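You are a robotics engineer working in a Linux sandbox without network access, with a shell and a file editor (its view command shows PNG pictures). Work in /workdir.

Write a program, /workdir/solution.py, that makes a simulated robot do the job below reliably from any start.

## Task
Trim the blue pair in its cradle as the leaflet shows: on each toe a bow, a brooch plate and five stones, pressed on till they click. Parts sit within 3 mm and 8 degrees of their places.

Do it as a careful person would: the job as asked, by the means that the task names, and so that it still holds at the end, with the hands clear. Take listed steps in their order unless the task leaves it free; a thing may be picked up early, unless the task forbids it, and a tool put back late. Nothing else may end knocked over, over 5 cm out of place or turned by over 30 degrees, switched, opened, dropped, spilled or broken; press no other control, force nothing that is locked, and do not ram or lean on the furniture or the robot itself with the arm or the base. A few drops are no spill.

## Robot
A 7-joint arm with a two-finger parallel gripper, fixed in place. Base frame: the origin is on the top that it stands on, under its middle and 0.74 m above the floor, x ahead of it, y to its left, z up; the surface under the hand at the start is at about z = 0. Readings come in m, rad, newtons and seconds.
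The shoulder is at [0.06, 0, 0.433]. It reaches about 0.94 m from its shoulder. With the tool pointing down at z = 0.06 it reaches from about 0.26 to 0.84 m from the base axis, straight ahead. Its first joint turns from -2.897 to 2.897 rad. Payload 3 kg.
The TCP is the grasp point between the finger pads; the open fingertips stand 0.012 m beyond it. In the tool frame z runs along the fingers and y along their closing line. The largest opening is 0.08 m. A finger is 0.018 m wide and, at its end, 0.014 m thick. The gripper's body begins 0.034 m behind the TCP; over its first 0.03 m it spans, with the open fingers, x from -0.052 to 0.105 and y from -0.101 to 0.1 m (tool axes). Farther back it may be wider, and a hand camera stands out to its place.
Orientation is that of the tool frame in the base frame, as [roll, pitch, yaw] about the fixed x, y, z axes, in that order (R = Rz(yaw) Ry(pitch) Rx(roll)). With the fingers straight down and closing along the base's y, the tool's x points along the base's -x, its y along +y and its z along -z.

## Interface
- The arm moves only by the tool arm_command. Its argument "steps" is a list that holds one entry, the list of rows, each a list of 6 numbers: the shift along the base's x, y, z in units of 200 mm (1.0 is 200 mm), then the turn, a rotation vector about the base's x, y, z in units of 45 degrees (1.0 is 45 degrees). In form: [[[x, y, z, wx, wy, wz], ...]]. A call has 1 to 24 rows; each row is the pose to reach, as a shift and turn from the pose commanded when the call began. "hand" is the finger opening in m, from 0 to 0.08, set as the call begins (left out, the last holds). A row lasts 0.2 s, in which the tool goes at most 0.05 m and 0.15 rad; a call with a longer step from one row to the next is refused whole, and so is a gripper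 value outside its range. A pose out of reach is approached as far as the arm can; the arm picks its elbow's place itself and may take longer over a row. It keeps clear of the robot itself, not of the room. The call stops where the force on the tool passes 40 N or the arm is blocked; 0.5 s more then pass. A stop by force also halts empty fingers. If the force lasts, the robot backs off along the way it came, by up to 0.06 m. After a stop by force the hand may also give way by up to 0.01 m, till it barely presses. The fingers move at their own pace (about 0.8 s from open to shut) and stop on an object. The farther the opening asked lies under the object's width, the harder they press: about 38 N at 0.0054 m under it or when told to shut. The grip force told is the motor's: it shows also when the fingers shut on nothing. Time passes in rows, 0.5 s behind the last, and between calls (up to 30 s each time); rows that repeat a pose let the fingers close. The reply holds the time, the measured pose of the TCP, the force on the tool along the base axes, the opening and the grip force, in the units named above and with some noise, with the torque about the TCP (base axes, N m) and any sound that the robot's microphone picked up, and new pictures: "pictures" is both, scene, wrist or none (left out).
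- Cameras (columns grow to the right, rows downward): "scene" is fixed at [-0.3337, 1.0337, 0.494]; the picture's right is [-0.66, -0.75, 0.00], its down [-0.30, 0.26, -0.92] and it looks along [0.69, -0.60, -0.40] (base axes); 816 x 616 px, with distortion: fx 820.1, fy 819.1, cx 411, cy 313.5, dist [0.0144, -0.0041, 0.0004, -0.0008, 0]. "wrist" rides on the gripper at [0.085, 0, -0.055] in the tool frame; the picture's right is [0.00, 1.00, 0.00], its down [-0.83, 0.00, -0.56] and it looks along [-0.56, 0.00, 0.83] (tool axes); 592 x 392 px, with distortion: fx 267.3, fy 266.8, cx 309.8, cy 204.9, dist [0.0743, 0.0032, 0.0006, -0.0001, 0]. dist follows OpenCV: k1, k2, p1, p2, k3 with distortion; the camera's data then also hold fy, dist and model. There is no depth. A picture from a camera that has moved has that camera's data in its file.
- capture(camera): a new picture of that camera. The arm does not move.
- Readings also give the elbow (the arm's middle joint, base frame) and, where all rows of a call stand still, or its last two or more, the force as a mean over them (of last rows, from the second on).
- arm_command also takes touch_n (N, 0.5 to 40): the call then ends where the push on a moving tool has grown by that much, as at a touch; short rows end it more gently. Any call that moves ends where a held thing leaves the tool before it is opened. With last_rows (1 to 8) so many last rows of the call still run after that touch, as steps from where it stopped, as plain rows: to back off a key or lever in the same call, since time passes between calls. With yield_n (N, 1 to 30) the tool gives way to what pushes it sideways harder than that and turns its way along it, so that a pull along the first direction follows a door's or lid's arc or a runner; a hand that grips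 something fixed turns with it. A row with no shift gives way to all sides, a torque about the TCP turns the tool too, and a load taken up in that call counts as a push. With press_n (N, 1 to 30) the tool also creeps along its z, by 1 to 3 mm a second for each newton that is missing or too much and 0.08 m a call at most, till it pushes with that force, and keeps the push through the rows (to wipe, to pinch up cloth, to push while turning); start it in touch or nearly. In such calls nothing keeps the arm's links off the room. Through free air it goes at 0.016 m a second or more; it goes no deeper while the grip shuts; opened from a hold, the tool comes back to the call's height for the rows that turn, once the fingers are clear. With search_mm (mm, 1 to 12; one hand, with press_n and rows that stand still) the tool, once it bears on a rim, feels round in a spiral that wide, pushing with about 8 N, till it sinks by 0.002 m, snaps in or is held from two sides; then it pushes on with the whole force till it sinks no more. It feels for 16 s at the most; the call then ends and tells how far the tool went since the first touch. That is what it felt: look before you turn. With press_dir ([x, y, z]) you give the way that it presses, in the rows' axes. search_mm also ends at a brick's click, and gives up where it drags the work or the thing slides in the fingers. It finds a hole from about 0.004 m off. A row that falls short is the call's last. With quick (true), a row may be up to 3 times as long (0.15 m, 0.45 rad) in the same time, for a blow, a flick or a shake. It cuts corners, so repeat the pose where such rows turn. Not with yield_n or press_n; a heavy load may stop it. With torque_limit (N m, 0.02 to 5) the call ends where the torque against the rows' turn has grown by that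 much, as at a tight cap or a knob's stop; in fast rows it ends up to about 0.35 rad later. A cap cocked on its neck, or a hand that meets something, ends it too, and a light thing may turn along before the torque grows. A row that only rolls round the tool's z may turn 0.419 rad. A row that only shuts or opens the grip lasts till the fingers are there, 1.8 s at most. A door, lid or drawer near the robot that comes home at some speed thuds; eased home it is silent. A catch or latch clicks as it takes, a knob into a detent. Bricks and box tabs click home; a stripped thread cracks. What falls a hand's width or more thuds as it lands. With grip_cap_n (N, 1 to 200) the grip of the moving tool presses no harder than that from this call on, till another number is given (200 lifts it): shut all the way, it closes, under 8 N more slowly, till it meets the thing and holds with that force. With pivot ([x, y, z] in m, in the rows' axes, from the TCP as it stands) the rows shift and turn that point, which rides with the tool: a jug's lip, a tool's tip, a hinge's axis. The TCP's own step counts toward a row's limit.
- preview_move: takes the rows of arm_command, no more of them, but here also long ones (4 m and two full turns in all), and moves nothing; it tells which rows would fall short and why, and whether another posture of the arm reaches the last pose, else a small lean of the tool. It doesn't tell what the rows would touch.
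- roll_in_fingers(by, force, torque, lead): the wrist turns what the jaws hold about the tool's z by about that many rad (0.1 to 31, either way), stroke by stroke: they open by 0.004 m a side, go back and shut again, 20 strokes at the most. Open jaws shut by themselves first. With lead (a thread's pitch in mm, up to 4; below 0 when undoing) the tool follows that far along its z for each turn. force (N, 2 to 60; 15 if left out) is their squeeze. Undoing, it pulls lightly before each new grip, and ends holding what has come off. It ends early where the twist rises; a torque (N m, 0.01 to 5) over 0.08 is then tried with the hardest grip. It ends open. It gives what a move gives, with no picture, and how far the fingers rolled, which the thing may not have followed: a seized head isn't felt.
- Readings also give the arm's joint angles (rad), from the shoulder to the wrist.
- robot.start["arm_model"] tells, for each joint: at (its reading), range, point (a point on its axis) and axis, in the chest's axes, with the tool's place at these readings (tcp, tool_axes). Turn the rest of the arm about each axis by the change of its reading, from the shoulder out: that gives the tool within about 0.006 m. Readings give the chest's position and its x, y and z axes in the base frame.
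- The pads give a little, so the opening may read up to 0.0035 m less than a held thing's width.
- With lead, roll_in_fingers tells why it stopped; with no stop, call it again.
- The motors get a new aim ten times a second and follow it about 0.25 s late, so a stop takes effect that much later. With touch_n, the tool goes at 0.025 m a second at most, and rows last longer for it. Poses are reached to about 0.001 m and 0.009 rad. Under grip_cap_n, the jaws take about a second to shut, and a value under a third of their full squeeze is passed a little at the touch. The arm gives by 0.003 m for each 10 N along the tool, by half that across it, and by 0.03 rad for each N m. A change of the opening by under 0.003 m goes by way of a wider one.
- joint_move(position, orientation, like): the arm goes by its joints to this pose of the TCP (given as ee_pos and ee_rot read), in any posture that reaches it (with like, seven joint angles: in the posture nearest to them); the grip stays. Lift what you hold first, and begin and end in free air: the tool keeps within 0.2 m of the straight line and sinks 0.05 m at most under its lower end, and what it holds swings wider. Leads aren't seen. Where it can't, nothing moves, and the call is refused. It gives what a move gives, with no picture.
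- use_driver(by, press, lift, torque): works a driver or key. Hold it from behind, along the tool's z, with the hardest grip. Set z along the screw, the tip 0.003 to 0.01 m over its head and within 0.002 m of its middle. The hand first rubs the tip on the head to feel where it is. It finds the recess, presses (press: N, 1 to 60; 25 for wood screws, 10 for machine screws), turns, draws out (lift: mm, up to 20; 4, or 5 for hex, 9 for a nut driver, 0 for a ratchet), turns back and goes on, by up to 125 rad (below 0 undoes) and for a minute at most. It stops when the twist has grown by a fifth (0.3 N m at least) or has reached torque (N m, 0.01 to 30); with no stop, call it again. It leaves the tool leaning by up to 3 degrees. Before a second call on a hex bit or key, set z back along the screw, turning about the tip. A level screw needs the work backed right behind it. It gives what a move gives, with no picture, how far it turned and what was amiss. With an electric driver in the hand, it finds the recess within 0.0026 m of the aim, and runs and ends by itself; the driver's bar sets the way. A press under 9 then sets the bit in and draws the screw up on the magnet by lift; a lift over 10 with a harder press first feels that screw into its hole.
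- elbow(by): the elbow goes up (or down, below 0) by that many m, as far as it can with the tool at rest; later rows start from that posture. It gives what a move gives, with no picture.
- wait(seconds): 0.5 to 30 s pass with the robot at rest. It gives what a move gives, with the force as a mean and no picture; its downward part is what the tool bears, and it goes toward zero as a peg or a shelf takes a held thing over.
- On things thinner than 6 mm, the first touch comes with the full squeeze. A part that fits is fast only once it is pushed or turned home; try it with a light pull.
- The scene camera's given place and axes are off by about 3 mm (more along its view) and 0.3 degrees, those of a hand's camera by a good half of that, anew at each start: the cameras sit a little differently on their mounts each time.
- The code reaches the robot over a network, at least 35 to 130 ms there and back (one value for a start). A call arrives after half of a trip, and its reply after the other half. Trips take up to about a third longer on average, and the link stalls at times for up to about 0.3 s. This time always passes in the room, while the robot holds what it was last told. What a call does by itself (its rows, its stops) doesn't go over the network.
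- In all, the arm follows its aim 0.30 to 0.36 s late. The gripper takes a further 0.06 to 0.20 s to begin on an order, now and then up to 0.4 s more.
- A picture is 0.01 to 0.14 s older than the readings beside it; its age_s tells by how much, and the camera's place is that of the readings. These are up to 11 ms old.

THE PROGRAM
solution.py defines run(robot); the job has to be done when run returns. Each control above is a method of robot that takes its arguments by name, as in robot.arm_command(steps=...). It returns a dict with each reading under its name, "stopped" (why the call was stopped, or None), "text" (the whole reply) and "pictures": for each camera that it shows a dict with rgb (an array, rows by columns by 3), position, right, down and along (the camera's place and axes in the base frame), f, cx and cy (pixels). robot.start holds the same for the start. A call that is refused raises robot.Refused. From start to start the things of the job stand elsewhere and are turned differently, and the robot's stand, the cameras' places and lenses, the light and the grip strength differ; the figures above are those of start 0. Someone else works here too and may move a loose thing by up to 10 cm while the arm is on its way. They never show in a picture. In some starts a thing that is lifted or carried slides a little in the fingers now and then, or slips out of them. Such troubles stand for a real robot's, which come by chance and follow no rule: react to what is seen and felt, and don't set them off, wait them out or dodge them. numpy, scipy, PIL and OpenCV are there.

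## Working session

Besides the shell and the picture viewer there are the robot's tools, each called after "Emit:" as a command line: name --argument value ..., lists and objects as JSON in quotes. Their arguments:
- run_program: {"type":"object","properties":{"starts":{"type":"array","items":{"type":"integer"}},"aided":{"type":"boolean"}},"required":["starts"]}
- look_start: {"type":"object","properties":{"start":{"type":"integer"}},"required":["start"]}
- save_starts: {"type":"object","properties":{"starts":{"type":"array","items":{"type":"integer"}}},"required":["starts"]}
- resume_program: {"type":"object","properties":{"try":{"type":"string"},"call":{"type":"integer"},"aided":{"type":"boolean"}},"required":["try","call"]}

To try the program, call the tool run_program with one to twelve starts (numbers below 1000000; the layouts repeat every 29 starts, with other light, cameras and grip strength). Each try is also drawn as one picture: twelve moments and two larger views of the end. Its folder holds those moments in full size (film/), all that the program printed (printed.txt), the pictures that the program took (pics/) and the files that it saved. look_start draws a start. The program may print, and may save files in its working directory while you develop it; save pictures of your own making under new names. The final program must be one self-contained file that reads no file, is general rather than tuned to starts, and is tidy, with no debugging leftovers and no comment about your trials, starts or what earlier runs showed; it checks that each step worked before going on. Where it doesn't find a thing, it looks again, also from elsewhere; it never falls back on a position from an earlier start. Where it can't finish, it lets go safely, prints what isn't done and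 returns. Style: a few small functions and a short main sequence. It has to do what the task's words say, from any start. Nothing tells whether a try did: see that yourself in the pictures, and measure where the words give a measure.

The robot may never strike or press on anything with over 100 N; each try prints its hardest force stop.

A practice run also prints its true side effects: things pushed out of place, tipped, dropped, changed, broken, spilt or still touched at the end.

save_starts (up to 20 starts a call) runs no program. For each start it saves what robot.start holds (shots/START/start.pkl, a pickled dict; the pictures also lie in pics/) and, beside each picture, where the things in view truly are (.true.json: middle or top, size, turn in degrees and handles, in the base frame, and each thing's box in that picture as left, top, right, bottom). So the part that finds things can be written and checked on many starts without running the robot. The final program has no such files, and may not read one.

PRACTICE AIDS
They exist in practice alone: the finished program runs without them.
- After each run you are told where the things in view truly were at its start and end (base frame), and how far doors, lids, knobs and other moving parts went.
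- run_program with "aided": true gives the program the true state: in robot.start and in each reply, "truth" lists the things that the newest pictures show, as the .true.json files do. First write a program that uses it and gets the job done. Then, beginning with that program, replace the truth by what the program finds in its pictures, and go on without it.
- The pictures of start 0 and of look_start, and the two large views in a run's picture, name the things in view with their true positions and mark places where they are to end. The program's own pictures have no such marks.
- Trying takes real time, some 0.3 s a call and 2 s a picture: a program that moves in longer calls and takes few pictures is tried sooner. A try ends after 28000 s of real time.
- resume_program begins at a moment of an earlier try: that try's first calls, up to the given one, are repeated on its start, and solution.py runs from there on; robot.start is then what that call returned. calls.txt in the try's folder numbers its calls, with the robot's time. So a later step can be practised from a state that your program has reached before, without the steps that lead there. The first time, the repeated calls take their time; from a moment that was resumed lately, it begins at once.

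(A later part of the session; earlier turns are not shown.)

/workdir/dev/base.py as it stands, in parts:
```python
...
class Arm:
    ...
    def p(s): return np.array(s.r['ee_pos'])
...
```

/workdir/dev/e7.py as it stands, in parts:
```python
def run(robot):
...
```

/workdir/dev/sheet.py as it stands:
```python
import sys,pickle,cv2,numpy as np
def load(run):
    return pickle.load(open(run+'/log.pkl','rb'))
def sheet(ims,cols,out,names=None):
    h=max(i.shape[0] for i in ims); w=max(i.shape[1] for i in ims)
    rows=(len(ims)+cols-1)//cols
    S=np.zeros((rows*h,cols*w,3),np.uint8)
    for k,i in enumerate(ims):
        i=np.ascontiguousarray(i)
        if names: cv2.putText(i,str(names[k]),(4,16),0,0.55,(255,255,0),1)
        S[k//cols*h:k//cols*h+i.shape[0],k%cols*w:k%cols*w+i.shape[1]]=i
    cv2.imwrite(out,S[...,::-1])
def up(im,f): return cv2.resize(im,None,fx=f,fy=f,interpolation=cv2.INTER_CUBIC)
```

View /workdir/v/a.png

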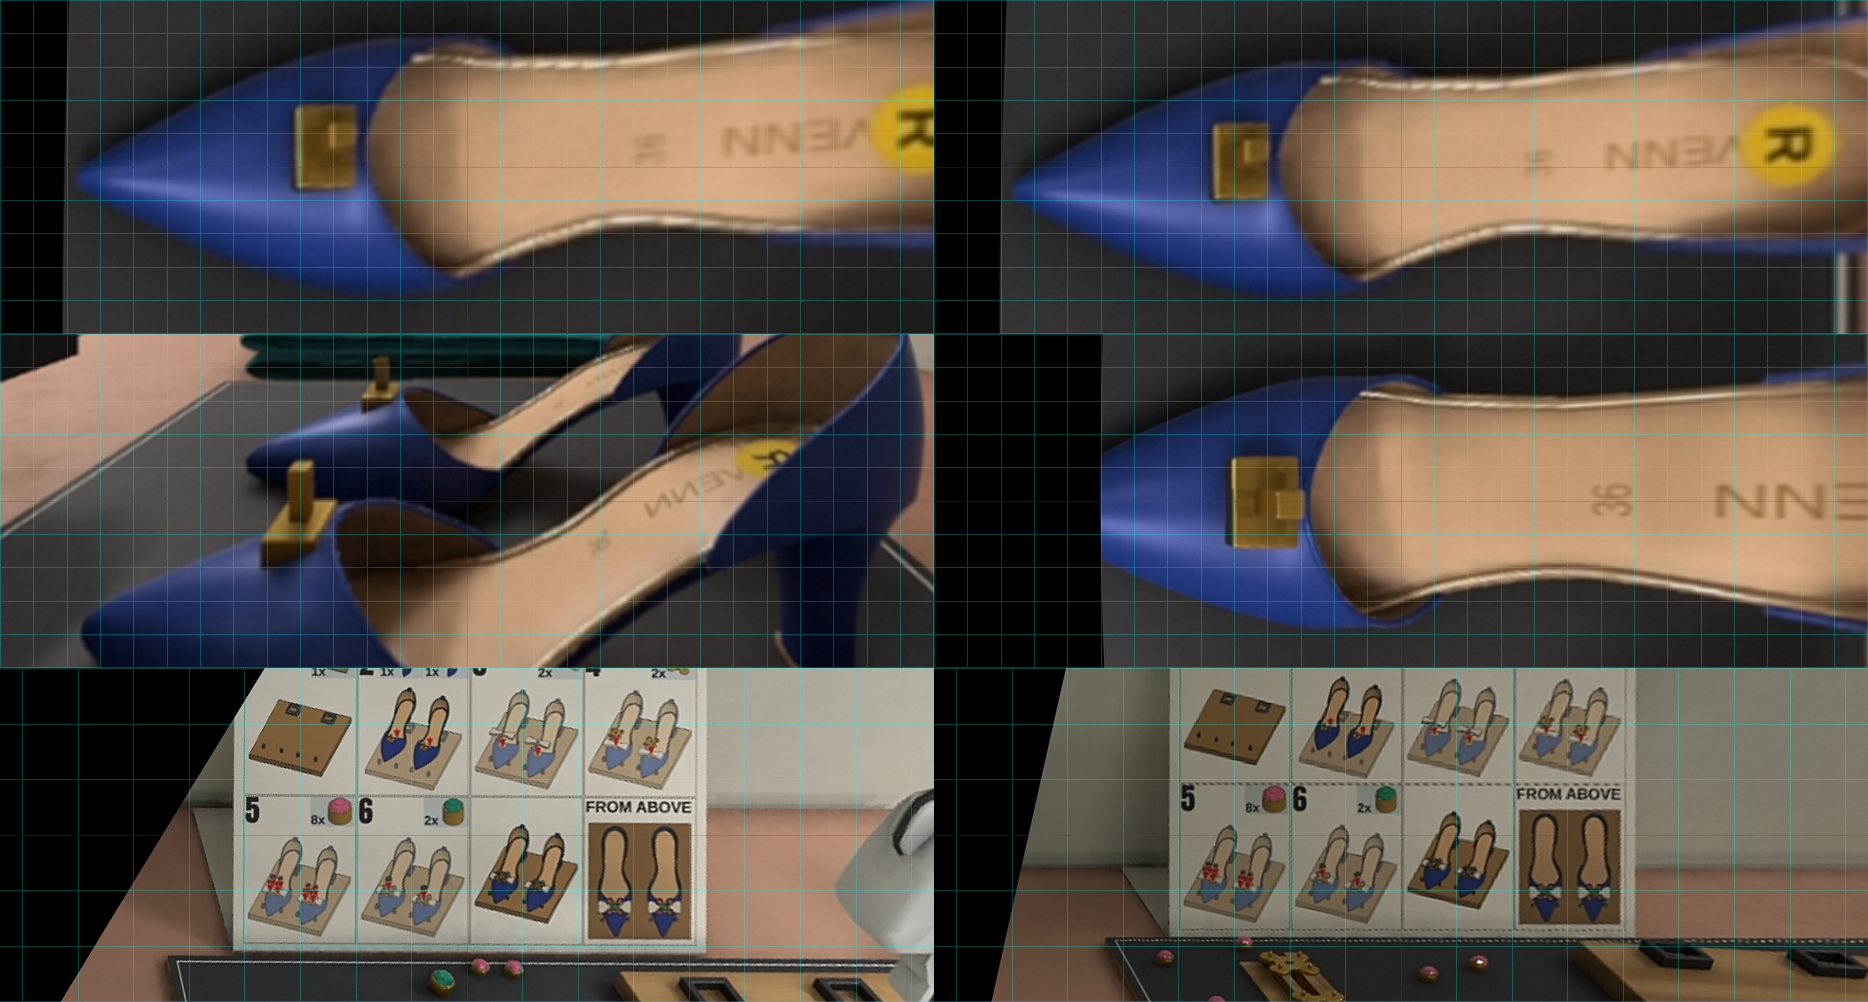

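```bash
mkdir -p /workdir/src; cd /workdir; cat > src/a_geometry.py <<'E'
"""Trim the blue pair in its cradle: shoes, bows, brooch plates, pink stones, centre stones.

Lengths are in mm and angles in degrees. A pose is a 4 x 4 matrix. The hand's frame has z up
along the fingers, y along their closing line, and the wrist camera on its -x side.
"""
from dataclasses import dataclass, field
from itertools import product

import cv2
import numpy as np
from scipy import ndimage
from scipy.spatial.transform import Rotation

inv = np.linalg.inv
norm = np.linalg.norm


class Setback(Exception):
    """A step did not work out."""


# ---------------------------------------------------------------- poses and solids

def pose(x=0.0, y=0.0, z=0.0, yaw=0.0, pitch=0.0, roll=0.0):
    turn = Rotation.from_euler('ZYX', [yaw, pitch, roll], degrees=True)
    return frame(turn.as_matrix(), (x, y, z))


def frame(axes, origin):
    place = np.eye(4)
    place[:3, :3], place[:3, 3] = axes, origin
    return place


def apply(place, points):
    return np.asarray(points) @ place[:3, :3].T + place[:3, 3]


def raised(place, height):
    return frame(place[:3, :3], place[:3, 3] + (0, 0, height))


def angles(place):
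    """Yaw, pitch and roll."""
    return Rotation.from_matrix(place[:3, :3]).as_euler('ZYX', degrees=True)


def heading(place):
    return np.degrees(np.arctan2(-place[0, 1], place[1, 1]))


def tilt(place):
    return np.degrees(np.arccos(np.clip(place[2, 2], -1, 1)))


def turn_between(start, end):
    return Rotation.from_matrix(end[:3, :3] @ start[:3, :3].T).as_rotvec(degrees=True)


def apart(one, other):
    """Distance as seen from above."""
    return norm(one[:2, 3] - other[:2, 3])


def blend(start, end, share):
    turn = Rotation.from_rotvec(share * turn_between(start, end), degrees=True).as_matrix()
    return frame(turn @ start[:3, :3], start[:3, 3] + share * (end[:3, 3] - start[:3, 3]))


def wrapped(angle, low=-180.0):
    return (angle - low) % 360 + low


def box(x, y, z, rounding=0.0):
    """A box by its three ranges; rounding widens it all round in plan."""
    ranges = np.array([x, y, z], float)
    return np.r_[ranges.mean(1), np.ptp(ranges, axis=1) / 2, rounding]


def pillar(x, y, radius, z):
    return box((x, x), (y, y), z, radius)


def distance_to(boxes, points):
    """Distance of each point to the nearest box, negative inside."""
    gap = np.abs(points[..., None, :] - boxes[:, :3]) - boxes[:, 3:6]
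    plan = gap[..., :2]
    plan = norm(np.maximum(plan, 0), axis=-1) + np.minimum(plan.max(-1), 0) - boxes[:, 6]
    return np.maximum(plan, gap[..., 2]).min(-1)


def skin(boxes, spacing):
    """Points that cover the faces of boxes."""
    points = []
    for block in boxes:
        half = block[3:6] + (block[6], block[6], 0)
        ticks = [np.linspace(-1, 1, int(np.ceil(2 * size / spacing)) + 1) for size in half]
        grid = np.array(list(product(*ticks)))
        grid = grid[np.abs(grid).max(1) == 1]
        if block[6]:
            grid[:, :2] /= np.maximum(norm(grid[:, :2], axis=1, keepdims=True), 1)
        points.append(block[:3] + grid * half)
    return np.vstack(points)


E
cat > src/b_vision.py <<'E'
# ---------------------------------------------------------------- seeing outlines

# Weights on red, green and blue that set a colour off against what lies around it.
GOLD, PINK, GREEN = (0, 6, -9), (3, -7.5, 4.5), (-3.3, 3.3, 0)
BLUE, WOOD, WHITE, DARK = (-3, 0, 3), (3, 0, -3), (0, 2.5, 2.5), (-1.2, -1.2, -1.2)


def outline(corners, colour, spacing, depth=0.0, closed=True):
    """Points along the top rim of a coloured face that lies to the left of the corners' run.

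    A row holds the point, the outward normal, the colour and the depth of the side face.
    """
    corners = np.array(corners, float)
    ends = np.roll(corners, -1, 0) if closed else corners[1:]
    rows = []
    for start, end in zip(corners, ends):
        along = end - start
        count = max(1, round(norm(along) / spacing))
        normal = np.array([along[1], -along[0], 0]) / norm(along[:2])
        rows += [np.r_[start + along * (i + 0.5) / count, normal, colour, depth]
                 for i in range(count)]
    return np.array(rows)


def rectangle(x, y, z, length, width):
    return [(x + a * length / 2, y + b * width / 2, z)
            for a, b in ((1, -1), (1, 1), (-1, 1), (-1, -1))]


def arc(x, y, z, radius, start=0, end=345, count=24):
    return [(x + radius * np.cos(a), y + radius * np.sin(a), z)
            for a in np.radians(np.linspace(start, end, count))]


def moved(shape, place):
    return np.c_[apply(place, shape[:, :3]), shape[:, 3:6] @ place[:3, :3].T, shape[:, 6:]]


def contrast(inside, outside, colour):
    """About 1 or more where the inside has that colour and the outside has not."""
    return ((inside - outside) * colour).sum(-1) / ((inside + outside).sum(-1) / 3 + 20)


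class View:
    """A picture with the pose of its camera (x right, y down, z along)."""

    def __init__(self, picture, eye=None):
        self.eye = self.given_eye(picture) if eye is None else eye
        self.rgb = cv2.GaussianBlur(picture['rgb'].astype(np.float32), (0, 0), 0.6)
        self.focal = np.array([picture['f'], picture.get('fy', picture['f'])])
        self.centre = np.array([picture['cx'], picture['cy']])
        self.lens = picture.get('dist', np.zeros(5))

    @staticmethod
    def given_eye(picture):
        axes = np.array([picture['right'], picture['down'], picture['along']]).T
        return frame(Rotation.from_matrix(axes).as_matrix(), 1000 * np.array(picture['position']))

    def project(self, points):
        seen = apply(inv(self.eye), points)
        x, y = np.moveaxis(seen[..., :2] / np.maximum(seen[..., 2:], 1), -1, 0)
        k1, k2, p1, p2, k3 = self.lens
        r2 = np.minimum(x * x + y * y, 3)
        gain = 1 + r2 * (k1 + r2 * (k2 + r2 * k3)) + 2 * (p1 * y + p2 * x)
        return np.stack([x * gain + p2 * r2, y * gain + p1 * r2], -1) * self.focal + self.centre

    def colours(self, pixels):
        """The colours at an array of pixel places; nan outside the picture."""
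        return cv2.remap(self.rgb, pixels.astype(np.float32), None, cv2.INTER_LINEAR,
                         borderValue=(np.nan,) * 3)


def scan(view, shape, about, reach, step, yaws, least):
    """Level poses within reach of a pose where the picture shows a shape, as (score, pose)."""
    shape = shape[::1 + len(shape) // 90]
    cells = int(reach / step)
    rim = int(norm(shape[:, :2], axis=1).max() / step) + 3
    ticks = step * np.arange(-cells - rim, cells + rim + 1)
    grid = np.stack(np.meshgrid(ticks, ticks, 0, indexing='ij'), -1)[:, :, 0] + about[:3, 3]
    plans, layers = {}, []
    for row in shape:
        level, colour = step * round(row[2] / step), tuple(row[6:9])
        if (level, colour) not in plans:
            rgb = cv2.blur(view.colours(view.project(grid + (0, 0, level))), (2, 2), anchor=(0, 0))
            plans[level, colour] = rgb @ np.float32(colour), rgb.mean(-1) + 10
        layers.append(plans[level, colour])
    size = 2 * cells + 1
    best, best_yaw = np.full((size, size), -1.0), np.zeros((size, size))
    for yaw in yaws:
        turned = moved(shape, pose(yaw=yaw))
        inner, outer = (np.floor(turned[:, :2] / step + side * turned[:, 3:5]).astype(int) + rim
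                        for side in (-1.4, 1.4))
        score = np.zeros((size, size), np.float32)
        for (tint, light), (i, j), (k, m) in zip(layers, inner, outer):
            a, b = np.s_[i:i + size, j:j + size], np.s_[k:k + size, m:m + size]
            edge = np.clip((tint[a] - tint[b]) / (light[a] + light[b]), -1, 1)
            score += cv2.patchNaNs(edge, 0) / len(shape)
        best_yaw[score > best] = yaw
        best = np.maximum(best, score)
    peaks = np.argwhere((best == ndimage.maximum_filter(best, rim)) & (best > least))
    found = [(best[i, j], pose(*grid[i + rim, j + rim], best_yaw[i, j])) for i, j in peaks]
    return sorted(found, key=lambda match: -match[0])


def find_edges(view, shape, place, reach):
    """Pair a placed shape's silhouette with the edges that the picture shows within reach of it.

    Gives the points that have an edge, the edges' pixels and normals, and the count in view.
    """
    eye = apply(inv(place), view.eye[:3, 3])
    facing = ((eye - shape[:, :3]) * shape[:, 3:6]).sum(1) > 0
    points = shape[:, :3] - np.outer(facing * shape[:, 9], (0, 0, 1))
    pixels = view.project(apply(place, points))
    along = view.project(apply(place, points + np.cross(shape[:, 3:6], (0, 0, 0.1)))) - pixels
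    normals = along[:, ::-1] * (1, -1) / norm(along, axis=1, keepdims=True)
    span = np.clip(reach * view.focal[0] / norm(eye), 2, 16)
    offsets = np.arange(-np.ceil(span) - 1.5, np.ceil(span) + 1.6, 0.5)
    profile = view.colours(pixels[:, None] + offsets[:, None] * normals[:, None])
    strength = contrast(profile[:, :-4], profile[:, 4:], shape[:, None, 6:9])
    in_view = np.isfinite(strength).all(1)
    rise = ((profile[:, :-4] - profile[:, 4:]) * shape[:, None, 6:9]).sum(-1)
    offsets, rows = offsets[2:-2], np.arange(len(shape))
    crest = (rise[:, 1:-1] >= rise[:, :-2]) & (rise[:, 1:-1] > rise[:, 2:])
    merit = crest * strength[:, 1:-1] * (1 - 0.5 * (offsets[1:-1] / span) ** 2)
    peak = 1 + np.nan_to_num(merit).argmax(1)
    keep = in_view & crest[rows, peak - 1] & (strength[rows, peak] > 0.22)
    before, at, after = (rise[rows, peak + k][keep] for k in (-1, 0, 1))
    shift = offsets[peak[keep]] + 0.25 * (before - after) / (before - 2 * at + after)
    return points[keep], pixels[keep] + shift[:, None] * normals[keep], normals[keep], in_view.sum()


def settle(misfit, step):
    """One robust Gauss-Newton update of parameters that are expected near 0, within about 1."""
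    miss = misfit(step)
    slope = np.array([(misfit(step + nudge) - miss) / 1e-3 for nudge in 1e-3 * np.eye(len(step))])
    change = np.zeros(len(step))
    for scale in (8, 4, 2, 1, 0.7, 0.7):
        weighted = slope / (1 + ((miss + change @ slope) / scale) ** 2)
        change = np.linalg.solve(weighted @ slope.T + np.eye(len(step)), -weighted @ miss - step)
    return step + change


def fit(shape, place, views, slack, reach=3.0, mount_slack=()):
    """Lay a shape on the edges that the views show; gives its pose and the share that matches.

    slack is how far each of pose()'s arguments may be off. With mount_slack the cameras'
    common mounting error is fitted too, and the views are corrected by it.
    """
    slack = np.r_[slack, np.zeros(6 - len(slack)), mount_slack]
    eyes = [view.eye for view in views]

    def misfit(step):
        change = step * slack
        trial, mount = place @ pose(*change[:6]), pose(*change[6:])
        misses = []
        for view, eye, (points, pixels, normals, _) in zip(views, eyes, edges):
            view.eye = eye @ mount
            misses.append(((view.project(apply(trial, points)) - pixels) * normals).sum(1))
        return np.concatenate(misses)

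    step, fitted = np.zeros(len(slack)), place
    for share in (1, 0.6, 0.3, 0.3):
        edges = [find_edges(view, shape, fitted, share * reach) for view in views]
        step = settle(misfit, step)
        fitted, misses = place @ pose(*(step * slack)[:6]), misfit(step)
    in_view = max(sum(found[3] for found in edges), len(shape) * len(views) / 3)
    return fitted, (np.abs(misses) < 1.2).sum() / in_view


E
cat > src/c_things.py <<'E'
# ---------------------------------------------------------------- the things of the job

@dataclass(eq=False)
class Kind:
    """What a sort of thing looks like and takes up, in a frame at the middle of its underside."""
    name: str
    shape: np.ndarray
    solid: list
    symmetry: int = 360     # the turn after which it looks the same
    step: float = 2.0       # grid on which it is looked for
    travel: float = 0.0     # way from meeting its post, pin or socket until it is seated

    def __post_init__(self):
        self.solid = np.array(self.solid)
        self.radius = norm(self.shape[:, :2], axis=1).max()

    @property
    def yaws(self):
        return np.arange(0, self.symmetry, min(10, 1.5 * np.degrees(self.step / self.radius)))


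@dataclass(eq=False)
class Stone(Kind):
    girth: float = 0.0      # radius of its cup
    cup: float = 0.0        # height of its cup
    on_side: np.ndarray = None
    on_head: np.ndarray = None


def shoe_kind(name, outward, sticker):
    """The frame lies under the post, with x towards the heel."""
    vamp = [(45, 38), (28, 38), (10, 35), (-10, 28), (-30, 18), (-50, 7.5), (-66, -2.5),
            (-50, -13), (-30, -23), (-10, -32), (10, -36), (28, -37), (42, -35)]
    vamp = [(x, outward * y, 12) for x, y in vamp[::outward]]
    label = [(x, y, z + 0.3 * (x - 141.9)) for x, y, z in arc(141.9, outward * 0.9, 62.5, 11)]
    shape = np.vstack([outline(rectangle(0, 0, 44.5, 15.5, 21.5), GOLD, 1.5, depth=5),
                       outline(label, sticker, 3), outline(vamp, BLUE, 8, closed=False)])
    solid = [box((-66, -25), (-20, 20), (0, 29)), box((-25, -9), (-32, 32), (0, 39)),
             box((-9, 16), (-37, 37), (0, 44.5)), box((16, 85), (-38, 38), (0, 38)),
             box((85, 123), (-27, 27), (0, 58)), box((123, 182), (-32, 32), (0, 108)),
             box((-3, 3), (-3, 3), (0, 59.5))]
    return Kind(name, shape, solid, step=3.0, travel=18.0)


def bow_kind():
    quarter = [(7.5, 0), (7.5, 8.5), (7, 8.6), (13.6, 30.5), (13.7, 33), (12, 35.4), (9, 36.3)]
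    half = quarter + [(-x, y) for x, y in quarter[:0:-1]]
    rim = [(side * x, side * y, 6) for side in (1, -1) for x, y in half]
    solid = [box((-7.5, 7.5), (-9, 9), (0, 6)), box((-11, 11), (-22, 22), (0, 6))]
    solid += [box((-14, 14), sorted((side * 22, side * 37)), (0, 6)) for side in (1, -1)]
    return Kind('bow', outline(rim, WHITE, 2, depth=6), solid, symmetry=180, travel=14.5)


def plate_kind():
    lobe = outline(arc(12, 12, 3, 7.5, -90, 180, 18), GOLD, 2, depth=3, closed=False)
    side = outline([(12, -4.5, 3), (12, 4.5, 3)], GOLD, 2, depth=3, closed=False)
    shape = np.vstack([moved(np.vstack([lobe, side]), pose(yaw=yaw)) for yaw in range(0, 360, 90)])
    solid = [pillar(x, y, radius, (0, top)) for x, y in PINS for radius, top in ((7.5, 3), (2, 8))]
    return Kind('brooch plate', shape, solid, symmetry=90, step=1.5, travel=8.5)


def stone_kind(name, colour, girth, cup, height, gem, travel):
    """Besides the upright gem's outline it has those of the stone lying and upside down."""
    cup_rim = [(cup / 2, girth), (-cup / 2, girth), (-cup / 2, -girth), (cup / 2, -girth)]
    crown = [(cup / 2, -gem), (height - cup / 2, -0.6 * gem), (height - cup / 2, 0.6 * gem),
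             (cup / 2, gem)]
    on_side = np.vstack([outline([(*p, girth) for p in cup_rim], GOLD, girth / 4, closed=False),
                         outline([(*p, girth) for p in crown], colour, girth / 4)])
    return Stone(name, outline(arc(0, 0, cup, gem, 0, 350, 36), colour, gem),
                 [pillar(0, 0, girth, (0, height))], 1, gem / 4, travel, girth, cup, on_side,
                 outline(arc(0, 0, height, girth), GOLD, girth))


def cradle_kind():
    """x points from the toes to the heels, y to the right shoe's side."""
    faces = [outline(rectangle(0, 0, 18, 260, 230), WOOD, 12, depth=18),
             outline(arc(-113, 92, 18, 11), GOLD, 6), outline(arc(-113, -92, 18, 11), GREEN, 6)]
    faces += [outline(rectangle(97, y, 26, 38, 38), DARK, 6, depth=8) for y in (57.5, -57.5)]
    solid = [box((-130, 130), (-115, 115), (0, 18)), box((78, 116), (-77, 77), (0, 26))]
    solid += [pillar(-87.3, y, 5, (0, 36)) for y in (-85, -26.7, 26.7, 85)]
    return Kind('cradle', np.vstack(faces), solid, step=4.0)


def leaflet_kind():
    """The frame lies at the middle of its foot; it leans back along x by 30 degrees."""
    rim = [(40, 210, 69), (0, 210, 0), (0, -210, 0), (40, -210, 69)]
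    sides = [outline(rim[k:k + 2], (-3, 0, 4), 4, closed=False) for k in (0, 2)]
    solid = [box((x, 220), (-212, 212), (0, 1.73 * x + 9)) for x in range(0, 155, 5)]
    return Kind('leaflet', np.vstack(sides + [outline(rim[1:3], WHITE, 15, closed=False)]), solid,
                step=4.0)


PINS = ((12, 12), (-12, 12), (-12, -12), (12, -12))
MAT_TOP = 9.0
MAT = Kind('mat', outline(rectangle(0, 0, MAT_TOP, 380, 975), DARK, 20),
           [box((-190, 190), (-488, 488), (-50, MAT_TOP))], symmetry=180, step=8.0)
RACK = Kind('rack', outline(rectangle(0, 0, 3, 270, 55), WOOD, 6, depth=3),
            [box((-137, 137), (-28, 28), (0, 3)), box((-137, 137), (-11.5, 11.5), (0, 12))],
            symmetry=180, step=3.0)
LEFT_SHOE, RIGHT_SHOE = shoe_kind('left shoe', -1, GREEN), shoe_kind('right shoe', 1, GOLD)
CRADLE, LEAFLET, BOW, PLATE = cradle_kind(), leaflet_kind(), bow_kind(), plate_kind()
PINK_STONE = stone_kind('pink stone', PINK, girth=6.5, cup=7.9, height=11, gem=5.75, travel=5.0)
GREEN_STONE = stone_kind('centre stone', GREEN, girth=9, cup=14, height=19, gem=8, travel=5.5)
SHOES = (LEFT_SHOE, RIGHT_SHOE)


E
cat > dev/lib.py <<'E'
import sys,glob,pickle,json,time
sys.path.insert(0,'/workdir/dev')
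from sheet import sheet,up,load
exec(''.join(open(f).read() for f in sorted(glob.glob('/workdir/src/[a-z]_*.py'))))
np.set_printoptions(precision=1,suppress=True,linewidth=200)
def six(p): return np.r_[p[:3,3],angles(p)]
def draw(view,items,f=1,gain=1.0):
    im=np.ascontiguousarray(np.clip(up(view.rgb,f)*gain,0,255).astype(np.uint8))
    for shape,place in items:
        eye = apply(inv(place), view.eye[:3, 3])
        facing = ((eye - shape[:, :3]) * shape[:, 3:6]).sum(1) > 0
        points = shape[:, :3] - np.outer(facing * shape[:, 9], (0, 0, 1))
        for u in (view.project(apply(place,points))+0.5)*f-0.5:
            if abs(u).max()<5000: cv2.circle(im,(int(u[0]*16),int(u[1]*16)),16,(0,255,255),-1,cv2.LINE_AA,4)
    return im
def table_frame(i):
    T=json.load(open(f'/workdir/shots/{i%29}/pics/000_scene.true.json'))['things']
    b=[1000*np.array(t['centre']) for t in T if 'bow' in t['name']]; p=[1000*np.array(t['centre']) for t in T if 'plate' in t['name']]
    u=p[1]-b[0]; a=45*round(np.degrees(np.arctan2(u[1],u[0]))/45); F=pose(yaw=a)
    o=inv(F)@np.r_[b[0],1]; return F@pose(0,50*round((o[1]-580)/50)),T
E
cat > dev/t1.py <<'E'
from lib import *
ims=[]
for i in range(29):
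    F,T=table_frame(i); v=View(pickle.load(open(f'shots/{i}/start.pkl','rb'))['pictures']['scene']); t=time.time()
    m=scan(v,MAT.shape,pose(350,100),450,MAT.step,MAT.yaws,0.2)
    P,q=fit(MAT.shape,m[0][1],[v],(20,20,0,3),12)
    if P[:2,0]@P[:2,3]<0: P=P@pose(yaw=180)
    l=scan(v,LEAFLET.shape,P@pose(205),400,LEAFLET.step,[heading(P)],0.2)
    L,ql=fit(LEAFLET.shape,l[0][1],[v],(20,20,0,0),8)
    print(i,np.round([a[0] for a in m[:2]],2).tolist(),six(inv(F)@P)[[0,1,3]],round(q,2),'|',[round(float(a[0]),2) for a in l[:3]],six(inv(F)@L)[[0,1,3]],round(ql,2),round(time.time()-t,1))
    if i in (0,9,14,25): ims.append(draw(v,[(MAT.shape,P),(LEAFLET.shape,L)]))
sheet(ims,2,'v/a.png')
E
python3 dev/t1.py
```

```text
Traceback (most recent call last):
  File "/workdir/dev/t1.py", line 6, in <module>
    P,q=fit(MAT.shape,m[0][1],[v],(20,20,0,3),12)
                      ~^^^
IndexError: list index out of range
```

```bash
cd /workdir; python3 - <<'E'
s=open('src/b_vision.py').read()
s=s.replace("""            rgb = cv2.blur(view.colours(view.project(grid + (0, 0, level))), (2, 2), anchor=(0, 0))
""","""            rgb = view.colours(view.project(grid + (0, 0, level)))
            rgb = (rgb[:-1, :-1] + rgb[1:, :-1] + rgb[:-1, 1:] + rgb[1:, 1:]) / 4
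""")
open('src/b_vision.py','w').write(s)
E
python3 dev/t1.py
```

```text
0 [0.57, 0.27] [358.4 224.5   0.1] 0.43 | [0.57, 0.53, 0.31] [559.1 203.5   0.1] 0.49 1.4
1 [0.51, 0.27] [342.1 231.2  -0.5] 0.33 | [0.54, 0.47, 0.29] [555.3 432.8  -0.5] 0.65 1.5
2 [0.42] [355.1 238.4   0.4] 0.56 | [0.47, 0.37, 0.33] [561.9 435.2   0.4] 0.34 1.4
3 [0.43, 0.24] [347.  230.9   0.3] 0.32 | [0.51, 0.37, 0.31] [554.2 398.8   0.3] 0.53 1.1
4 [0.58, 0.3] [346.8 236.1  -0. ] 0.44 | [0.54, 0.46, 0.25] [557.2 425.6  -0. ] 0.68 1.4
5 [0.48, 0.41] [352.5 235.2   0.1] 0.45 | [0.48, 0.44, 0.32] [554.4 532.8   0.1] 0.89 1.3
6 [0.55] [353.2 225.7  -0.1] 0.56 | [0.61, 0.5, 0.33] [552.7 431.7  -0.1] 0.63 1.5
7 [0.53, 0.28] [359.1 230.3   0.2] 0.44 | [0.55, 0.46, 0.26] [558.2 435.    0.2] 0.62 1.3
8 [0.42, 0.41] [359.6 229.5   0.9] 0.37 | [0.49, 0.31, 0.29] [570.1 520.9   0.9] 0.56 1.1
9 [0.43, 0.32] [351.5 192.4   0.8] 0.35 | [0.5, 0.26, 0.23] [546.2 446.3   0.8] 0.21 1.1
10 [0.43, 0.39] [345.3 236.8   0.1] 0.55 | [0.49, 0.39, 0.33] [556.3 501.2   0.1] 0.59 1.2
11 [0.5] [353.8 225.2   0.1] 0.42 | [0.5, 0.33, 0.29] [560.4 419.9   0.1] 0.53 1.2
12 [0.62, 0.33] [360.7 225.5  -0. ] 0.4 | [0.53, 0.43, 0.27] [566.2 427.9  -0. ] 0.62 1.3
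13 [0.52] [358.  240.1  -0.1] 0.47 | [0.54, 0.5, 0.44] [560.  430.7  -0.1] 0.69 1.3
14 [0.58, 0.25] [357.8 229.3   0.5] 0.46 | [0.55, 0.38, 0.29] [550.8 431.1   0.5] 0.54 1.2
15 [0.53] [338.5 229.4  -0.4] 0.65 | [0.62, 0.51, 0.34] [546.6 427.8  -0.4] 0.68 1.2
16 [0.42] [317.7 216.4  -2.4] 0.32 | [0.51, 0.45, 0.35] [541.3 443.3  -2.4] 0.57 1.2
17 [0.49, 0.36] [338.9  65.7  -1.4] 0.36 | [0.49, 0.36, 0.35] [561.8 441.6  -1.4] 0.44 1.1
18 [0.52] [330.5 229.4  -2.2] 0.3 | [0.49, 0.33, 0.28] [551.  433.2  -2.2] 0.5 1.1
19 [0.47, 0.34] [363.6 229.6   0.3] 0.67 | [0.51, 0.48, 0.32] [571.6  89.8   0.3] 0.49 1.0
20 [0.54, 0.24] [345.8 245.3  -0.9] 0.49 | [0.63, 0.4, 0.25] [546.9 431.9  -0.9] 0.65 1.1
21 [0.5, 0.32] [354.  221.6   0.4] 0.55 | [0.47, 0.38, 0.34] [567.4 528.    0.4] 0.55 1.0
22 [0.52, 0.31] [358.  230.8  -0.1] 0.53 | [0.55, 0.4, 0.32] [564.9 444.3  -0.1] 0.47 1.1
23 [0.43] [346.4 224.7  -0.1] 0.6 | [0.55, 0.45, 0.42] [558.4 429.3  -0.1] 0.46 1.0
24 [0.44, 0.36] [357. 229.   0.] 0.4 | [0.49, 0.4, 0.31] [560.2 426.4   0. ] 0.37 1.2
25 [0.51, 0.32] [333.5 150.7  -0.6] 0.3 | [0.64, 0.47, 0.44] [537.9 441.5  -0.6] 0.99 1.0
26 [0.46] [363.3 229.8   0.2] 0.7 | [0.54, 0.4, 0.31] [580.2 479.6   0.2] 0.43 1.3
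27 [0.46] [346.4 265.8  -0. ] 0.59 | [0.61, 0.3, 0.23] [548.3 432.9  -0. ] 0.68 1.1
28 [0.56] [337.6 213.1  -1.3] 0.53 | [0.56, 0.45, 0.42] [549.6 443.2  -1.3] 0.4 1.2
```

```bash
cd /workdir; cat >> src/c_things.py <<'E'
@dataclass(eq=False)
class Thing:
    """A thing that lies loose, or rides on a parent: the cradle, another part or the arm."""
    kind: Kind
    local: np.ndarray
    parent: object = None

    @property
    def place(self):
        return self.local if self.parent is None else self.parent.place @ self.local

    def seen_at(self, place):
        self.local = place if self.parent is None else inv(self.parent.place) @ place

    def hand_to(self, parent):
        place, self.parent = self.place, parent
        self.seen_at(place)


E
cat > src/d_arm.py <<'E'
# ---------------------------------------------------------------- the arm

SHOULDER = np.array([60.0, 0.0, 433.0])
STRETCH = (217.0, 716.0)    # least and greatest distance from the shoulder to the wrist
TWIST = (-142.0, 232.0)     # range of the hand's yaw against the arm's direction
EASY_TWIST = (-110.0, 200.0)
FINGER = np.vstack([skin([box((-9, 9), (0, 14), (-12, 8))], 4.5),
                    skin([box((-11, 11), (4, 28), (14, 34))], 10)])
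BODY = np.vstack([skin([box((-26, 26), (-105, 105), (31, 110)), box((26, 55), (-26, 26), (41, 85)),
                        box((-115, -70), (-26, 26), (45, 90))], 16),
                  skin([pillar(0, 0, 52, (110, 160)), pillar(0, 0, 100, (160, 260))], 35)])


def hand_points(opening):
    finger = FINGER + (0, opening / 2, 0)
    return np.vstack([finger, finger * (1, -1, 1), BODY])


def stretch(hand):
    up = hand[:3, 2]
    flange = hand[:3, 3] + 207 * up - SHOULDER
    outward = flange * (1, 1, 0)
    outward -= up * (outward @ up)
    return norm(flange - 88 * outward / norm(outward))


def polar(hand):
    """Azimuth, radius, height, twist, pitch and roll."""
    x, y, _ = hand[:3, 3] - SHOULDER
    azimuth, (yaw, pitch, roll) = np.degrees(np.arctan2(y, x)), angles(hand)
    return np.array([azimuth, np.hypot(x, y), hand[2, 3], yaw - azimuth, pitch, roll])


def from_polar(azimuth, radius, z, twist, pitch, roll):
    """That pose, drawn in or pushed out as far as the arm's reach asks."""
    outward = np.array([np.cos(np.radians(azimuth)), np.sin(np.radians(azimuth)), 0])
    hand = pose(*(SHOULDER + radius * outward)[:2], z, azimuth + twist, pitch, roll)
    for _ in range(100):
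        short = np.clip(stretch(hand), STRETCH[0] - 1, STRETCH[1] + 1) - stretch(hand)
        if short == 0:
            break
        hand[:3, 3] += 2 * np.sign(short) * outward
    return hand


def sweep(start, end):
    """The rows that lead from one polar pose to another, round the robot."""
    change = end - start
    way = np.hypot(np.radians(change[0]) * max(start[1], end[1]), norm(change[1:3]))
    turn = norm([change[0] + change[3], *change[4:]])
    count = int(max(way / 36, turn / 7.5)) + 1
    return [from_polar(*(start + change * (k + 1) / count)) for k in range(count)]


def straight(start, end, stride=36.0):
    count = int(max(norm(end[:3, 3] - start[:3, 3]) / stride, norm(turn_between(start, end)) / 7.5))
    return [blend(start, end, (k + 1) / (count + 1)) for k in range(count + 1)]


class Arm:
    """The robot's controls in terms of absolute hand poses."""

    def __init__(self, robot):
        self.robot, self.load, self.clicked = robot, None, False
        self.note(robot.start)
        self.aim = self.place
        self.mount = inv(self.place) @ View.given_eye(robot.start['pictures']['wrist'])

    def note(self, reply):
        tool = Rotation.from_euler('xyz', reply['ee_rot']).as_matrix()
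        self.place = frame(tool * (-1, 1, -1), 1000 * np.array(reply['ee_pos']))
        self.width = 1000 * reply['grip_width']
        self.wrist = -np.degrees(reply['joint angles'][6])
        self.clicked |= any(line.startswith('heard') and ('snap' in line or 'click' in line)
                            for line in reply['text'].splitlines())
        self.reply = reply

    def polar(self, hand):
        """Polar pose with the twist by which the wrist gets there."""
        values = polar(hand)
        nearest = wrapped(values[3], self.wrist - 180)
        values[3] = nearest if TWIST[0] < nearest < TWIST[1] else wrapped(nearest, -135)
        return values

    def rows(self, path):
        rows, last = [], np.zeros(3)
        for hand in path:
            turn = turn_between(self.aim, hand)
            last = min(turn, turn * (1 - 360 / max(norm(turn), 1e-6)), key=lambda t: norm(t - last))
            rows.append([*(hand[:3, 3] - self.aim[:3, 3]) / 200, *last / 45])
        return [np.array(rows).tolist()]

    def can_follow(self, path):
        path = path[::-1][::1 + len(path) // 24][::-1]
        return 'fall short' not in self.robot.preview_move(steps=self.rows(path))['text']

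    def follow(self, path, opening=None, picture=False, **options):
        """Go through the poses; False where something ended the motion early."""
        if opening is not None:
            options['hand'] = opening / 1000
        chunks = -(-len(path) // 24)
        for k in range(chunks):
            part = path[k * len(path) // chunks:(k + 1) * len(path) // chunks]
            pictures = 'wrist' if picture and k == chunks - 1 else 'none'
            self.note(self.robot.arm_command(steps=self.rows(part), pictures=pictures, **options))
            ended = bool(self.reply['stopped']) or 'out of reach' in self.reply['text']
            self.aim = self.place if ended or 'press_n' in options else part[-1]
            if ended:
                return False
        return True

    def travel(self, path, opening=None, picture=False):
        """Follow a path through free air and come to rest; gives the wrist's view if asked."""
        if not self.follow(path + [path[-1]] * 2, opening, picture):
            raise Setback(f"the arm was stopped: {self.reply['stopped'] or 'out of reach'}")
        strayed = norm(self.place[:3, 3] - self.aim[:3, 3]) > 2.5
        self.aim = blend(self.aim, self.place, 1 if strayed else 0.25)
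        return View(self.reply['pictures']['wrist'], self.place @ self.mount) if picture else None

    def feel_to(self, goal, force, stride=3.0):
        """Go slowly towards a pose until the hand meets that force; gives the height left."""
        self.follow(straight(self.aim, goal, stride), touch_n=force)
        return self.place[2, 3] - goal[2, 3]

    def rise(self, height):
        return self.follow(straight(self.aim, raised(self.aim, height), 8))

    def grip(self, opening):
        self.follow([self.aim] * 2, opening)


E
cat > src/e_bench.py <<'E'
# ---------------------------------------------------------------- moving about the bench

ROOM = Kind('room', MAT.shape, [box((-2000, 2000), (-2000, 2000), (-50, 0)),
                                box((-210, 155), (-125, 220), (0, 102))])
YAWS = range(0, 360, 15)


class Bench:
    """The arm, the things known to be on the table, and collision-free moves among them."""

    def __init__(self, robot):
        self.arm = Arm(robot)
        self.things = [Thing(ROOM, pose())]

    def all(self, *kinds):
        return [thing for thing in self.things if thing.kind in kinds]

    def gauge(self, ignored=None):
        """A function that tells how far points keep from everything not carried, up to 40 mm."""
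        solids = []
        for thing in self.things:
            if thing is not ignored and thing.parent is not self.arm:
                boxes = thing.kind.solid
                half = boxes[:, 3:6] + boxes[:, 6:] + 40
                solids.append((inv(thing.place), boxes, (boxes[:, :3] - half).min(0),
                               (boxes[:, :3] + half).max(0)))

        def clearance(points):
            gap, middle = 40.0, points.mean(0)
            radius = norm(points - middle, axis=1).max()
            for into, boxes, low, high in solids:
                centre = apply(into, middle)
                if norm(centre - np.clip(centre, low, high)) < radius:
                    local = apply(into, points)
                    local = local[((local > low) & (local < high)).all(1)]
                    gap = distance_to(boxes, local).min(initial=gap)
            return gap
        return clearance

    def moving_points(self, opening=None):
        """The hand and its load, in the hand's frame."""
        points, load = hand_points(max(opening or 0, self.arm.width)), self.arm.load
        if load is None:
            return points
        return np.vstack([points, apply(load.local, skin(load.kind.solid, load.kind.radius / 6))])

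    def route(self, goal, opening=None):
        """Rows that go up as far as needed, across, and down to a pose."""
        start, end = self.arm.polar(self.arm.aim), self.arm.polar(goal)
        points, clearance = self.moving_points(opening), self.gauge()
        margin = np.clip(0.2 * apart(self.arm.aim, goal) + 0.1 * abs(end[3] - start[3]), 6, 35)
        over_start, over_end = start.copy(), end.copy()
        for lift in (0, 12, 25, 40, 60, 80, 105, 130, 160, 200):
            over_start[2] = over_end[2] = max(start[2], end[2]) + lift
            across = sweep(over_start, over_end)
            path = [from_polar(*over_start)] + across
            checks = path + [blend(a, b, 0.5) for a, b in zip(path, across)]
            if all(clearance(apply(hand, points)) > margin for hand in checks):
                break
        up = sweep(start, over_start) if over_start[2] > start[2] + 1 else []
        down = sweep(over_end, end) if over_end[2] > end[2] + 1 else []
        return up + up[-1:] + across + across[-1:] * bool(down) + down

    def go(self, goal, opening=None, picture=False):
        return self.arm.travel(self.route(goal, opening), opening, picture)

    def choose(self, options, points, least, ample, ignored=None):
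        """The best of some (cost, hand pose) that the arm can take; None if there is none.

        The points must keep the least clearance, and should keep an ample one sideways.
        """
        arm, clearance, ranked, fit_for_use = self.arm, self.gauge(ignored), [], []
        for cost, hand in options:
            if STRETCH[0] <= stretch(hand) <= STRETCH[1]:
                twist = arm.polar(hand)[3]
                strain = abs(twist - np.clip(twist, *EASY_TWIST))
                ranked.append((cost + abs(twist - arm.wrist) / 120 + strain / 8, strain, hand))
        ranked.sort(key=lambda option: option[0])
        while ranked or fit_for_use:
            if ranked and (not fit_for_use or ranked[0][0] < fit_for_use[0][0]):
                cost, strain, hand = ranked.pop(0)
                if clearance(apply(hand, points)) >= least:
                    tight = max(0, ample - clearance(apply(raised(hand, ample), points)))
                    fit_for_use.append((cost + 12 * (tight / ample) ** 2, strain, hand))
                    fit_for_use.sort(key=lambda option: option[0])
            else:
                _, strain, hand = fit_for_use.pop(0)
                if (strain == 0 and tilt(hand) < 3) or arm.can_follow(self.route(hand)):
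                    return hand
        return None

    def look(self, point, height, slant, yaw=None, leans=(0, 15, 30), opening=None):
        """The wrist's view of a point from a height above it, a slant off the vertical."""
        options = []
        for turn, lean, extra in product(YAWS, leans, (1, 1.25, 1.6, 2.2)):
            hand = pose(yaw=(yaw or 0) + turn, pitch=lean)
            back = -np.tan(np.radians(slant)) * pose(yaw=(yaw or 0) + turn)[:3, 0]
            eye = point + extra * height * (back + (0, 0, 1))
            hand[:3, 3] = eye - hand[:3, :3] @ self.arm.mount[:3, 3]
            astray = 0 if yaw is None else abs(wrapped(turn)) / 15
            options.append((astray + abs(lean - leans[0]) / 8 + 10 * (extra - 1), hand))
        hand = self.choose(options, self.moving_points(opening), least=8, ample=15)
        if hand is None:
            raise Setback('there is no place to look from')
        return self.go(hand, opening, picture=True)


E
cat > dev/log.py <<'E'


import pickle as _pk, sys as _sys, time as _time
class _Tap:
    def __init__(s, robot):
        s._r = robot; s.start = robot.start; s.Refused = robot.Refused; s.log = [('start', {}, s._slim(robot.start))]; s.n = 0
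    @staticmethod
    def _slim(r):
        r = dict(r); P = r.get('pictures') or {}
        r['pictures'] = {k: dict(p, rgb=cv2.imencode('.png', p['rgb'])[1]) for k, p in P.items()}
        return r
    def __getattr__(s, name):
        def call(**kw):
            r = getattr(s._r, name)(**kw); s.log.append((name, kw, s._slim(r))); return r
        return call
_run = run
def run(robot):
    tap = _Tap(robot)
    try: _run(tap)
    finally:
        _pk.dump(tap.log, open('tap.pkl', 'wb')); print('cpu', round(_time.process_time()))
E
cat > dev/e8.py <<'E'
def run(robot):
    b = Bench(robot); arm = b.arm
    v = View(robot.start['pictures']['scene'])
    P = scan(v, MAT.shape, pose(350, 100), 450, MAT.step, MAT.yaws, 0.2)[0][1]
    if P[:2, 0] @ P[:2, 3] < 0: P = P @ pose(yaw=180)
    def tag(n): robot.log[-1][1]['tag'] = n
    b.look(P[:3, 3], 600, 5, heading(P), leans=(30, 15)); tag('over')
    T = robot.start['truth']
    bw = [1000*np.array(t['centre']) for t in T if 'bow' in t['name']]; pl = [1000*np.array(t['centre']) for t in T if 'plate' in t['name']]
    u = pl[1]-bw[0]; F = pose(yaw=45*round(np.degrees(np.arctan2(u[1], u[0]))/45)); o = inv(F) @ np.r_[bw[0], 1]; F = F @ pose(0, 50*round((o[1]-580)/50))
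    M = F @ pose(345, 230)
    b.things += [Thing(MAT, M), Thing(LEAFLET, F @ pose(545, 440)), Thing(RACK, F @ pose(340, 580, 9))]
    for t in T:
        c = 1000*np.array(t['centre']); z = 1000*t['foot_top_z'][0]
        if 'cradle' in t['name']: b.things.append(Thing(CRADLE, pose(c[0], c[1], 9, t['yaw']+90)))
        elif 'shoe' in t['name']: b.things.append(Thing(LEFT_SHOE if 'left' in t['name'] else RIGHT_SHOE, pose(c[0], c[1], 9, t['yaw']-90) @ pose(-56)))
        elif 'bow' in t['name']: b.things.append(Thing(BOW, pose(c[0], c[1], z, t['yaw']+90)))
        elif 'plate' in t['name']: b.things.append(Thing(PLATE, pose(c[0], c[1], z, t['yaw'])))
        else: b.things.append(Thing(PINK_STONE if 'pink' in t['name'] else GREEN_STONE, pose(c[0], c[1], z)))
    for x, y in ((0, 330), (-220, 330), (-190, 60), (20, 30), (0, -280)):
        b.look(apply(M, (x, y, 9)), 290, 25, leans=(10, 25)); tag('station')
    c = b.all(CRADLE)[0]
    az = polar(c.place)[0]
    for tw in (-90, 0, 90, 180):
        b.look(c.place[:3, 3] + (0, 0, 18), 190, 30, az + tw); tag('cradle')
    for s in b.all(*SHOES):
        for sl in (22, 40):
            b.look(apply(s.place, (60, 0, 45)), 150, sl, heading(s.place)); tag(s.kind.name)
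    st = b.all(PINK_STONE, GREEN_STONE); st.sort(key=lambda t: (t.place[2, 3] > 5, -abs(polar(t.place)[1] - 520)))
    for t in st[:3] + b.all(GREEN_STONE)[:1] + b.all(BOW)[1:] + b.all(PLATE)[1:]:
        for sl in (12, 35):
            try: b.look(t.place[:3, 3] + (2, -1, 8), 90, sl); tag(t.kind.name); robot.log[-1][1]['at'] = t.place
            except Setback as e: print(e, t.kind.name, t.place[:3, 3])
E
cat src/[a-e]_*.py dev/e8.py dev/log.py > solution.py; python3 -c "import solution"
```

```text
(no output)
```

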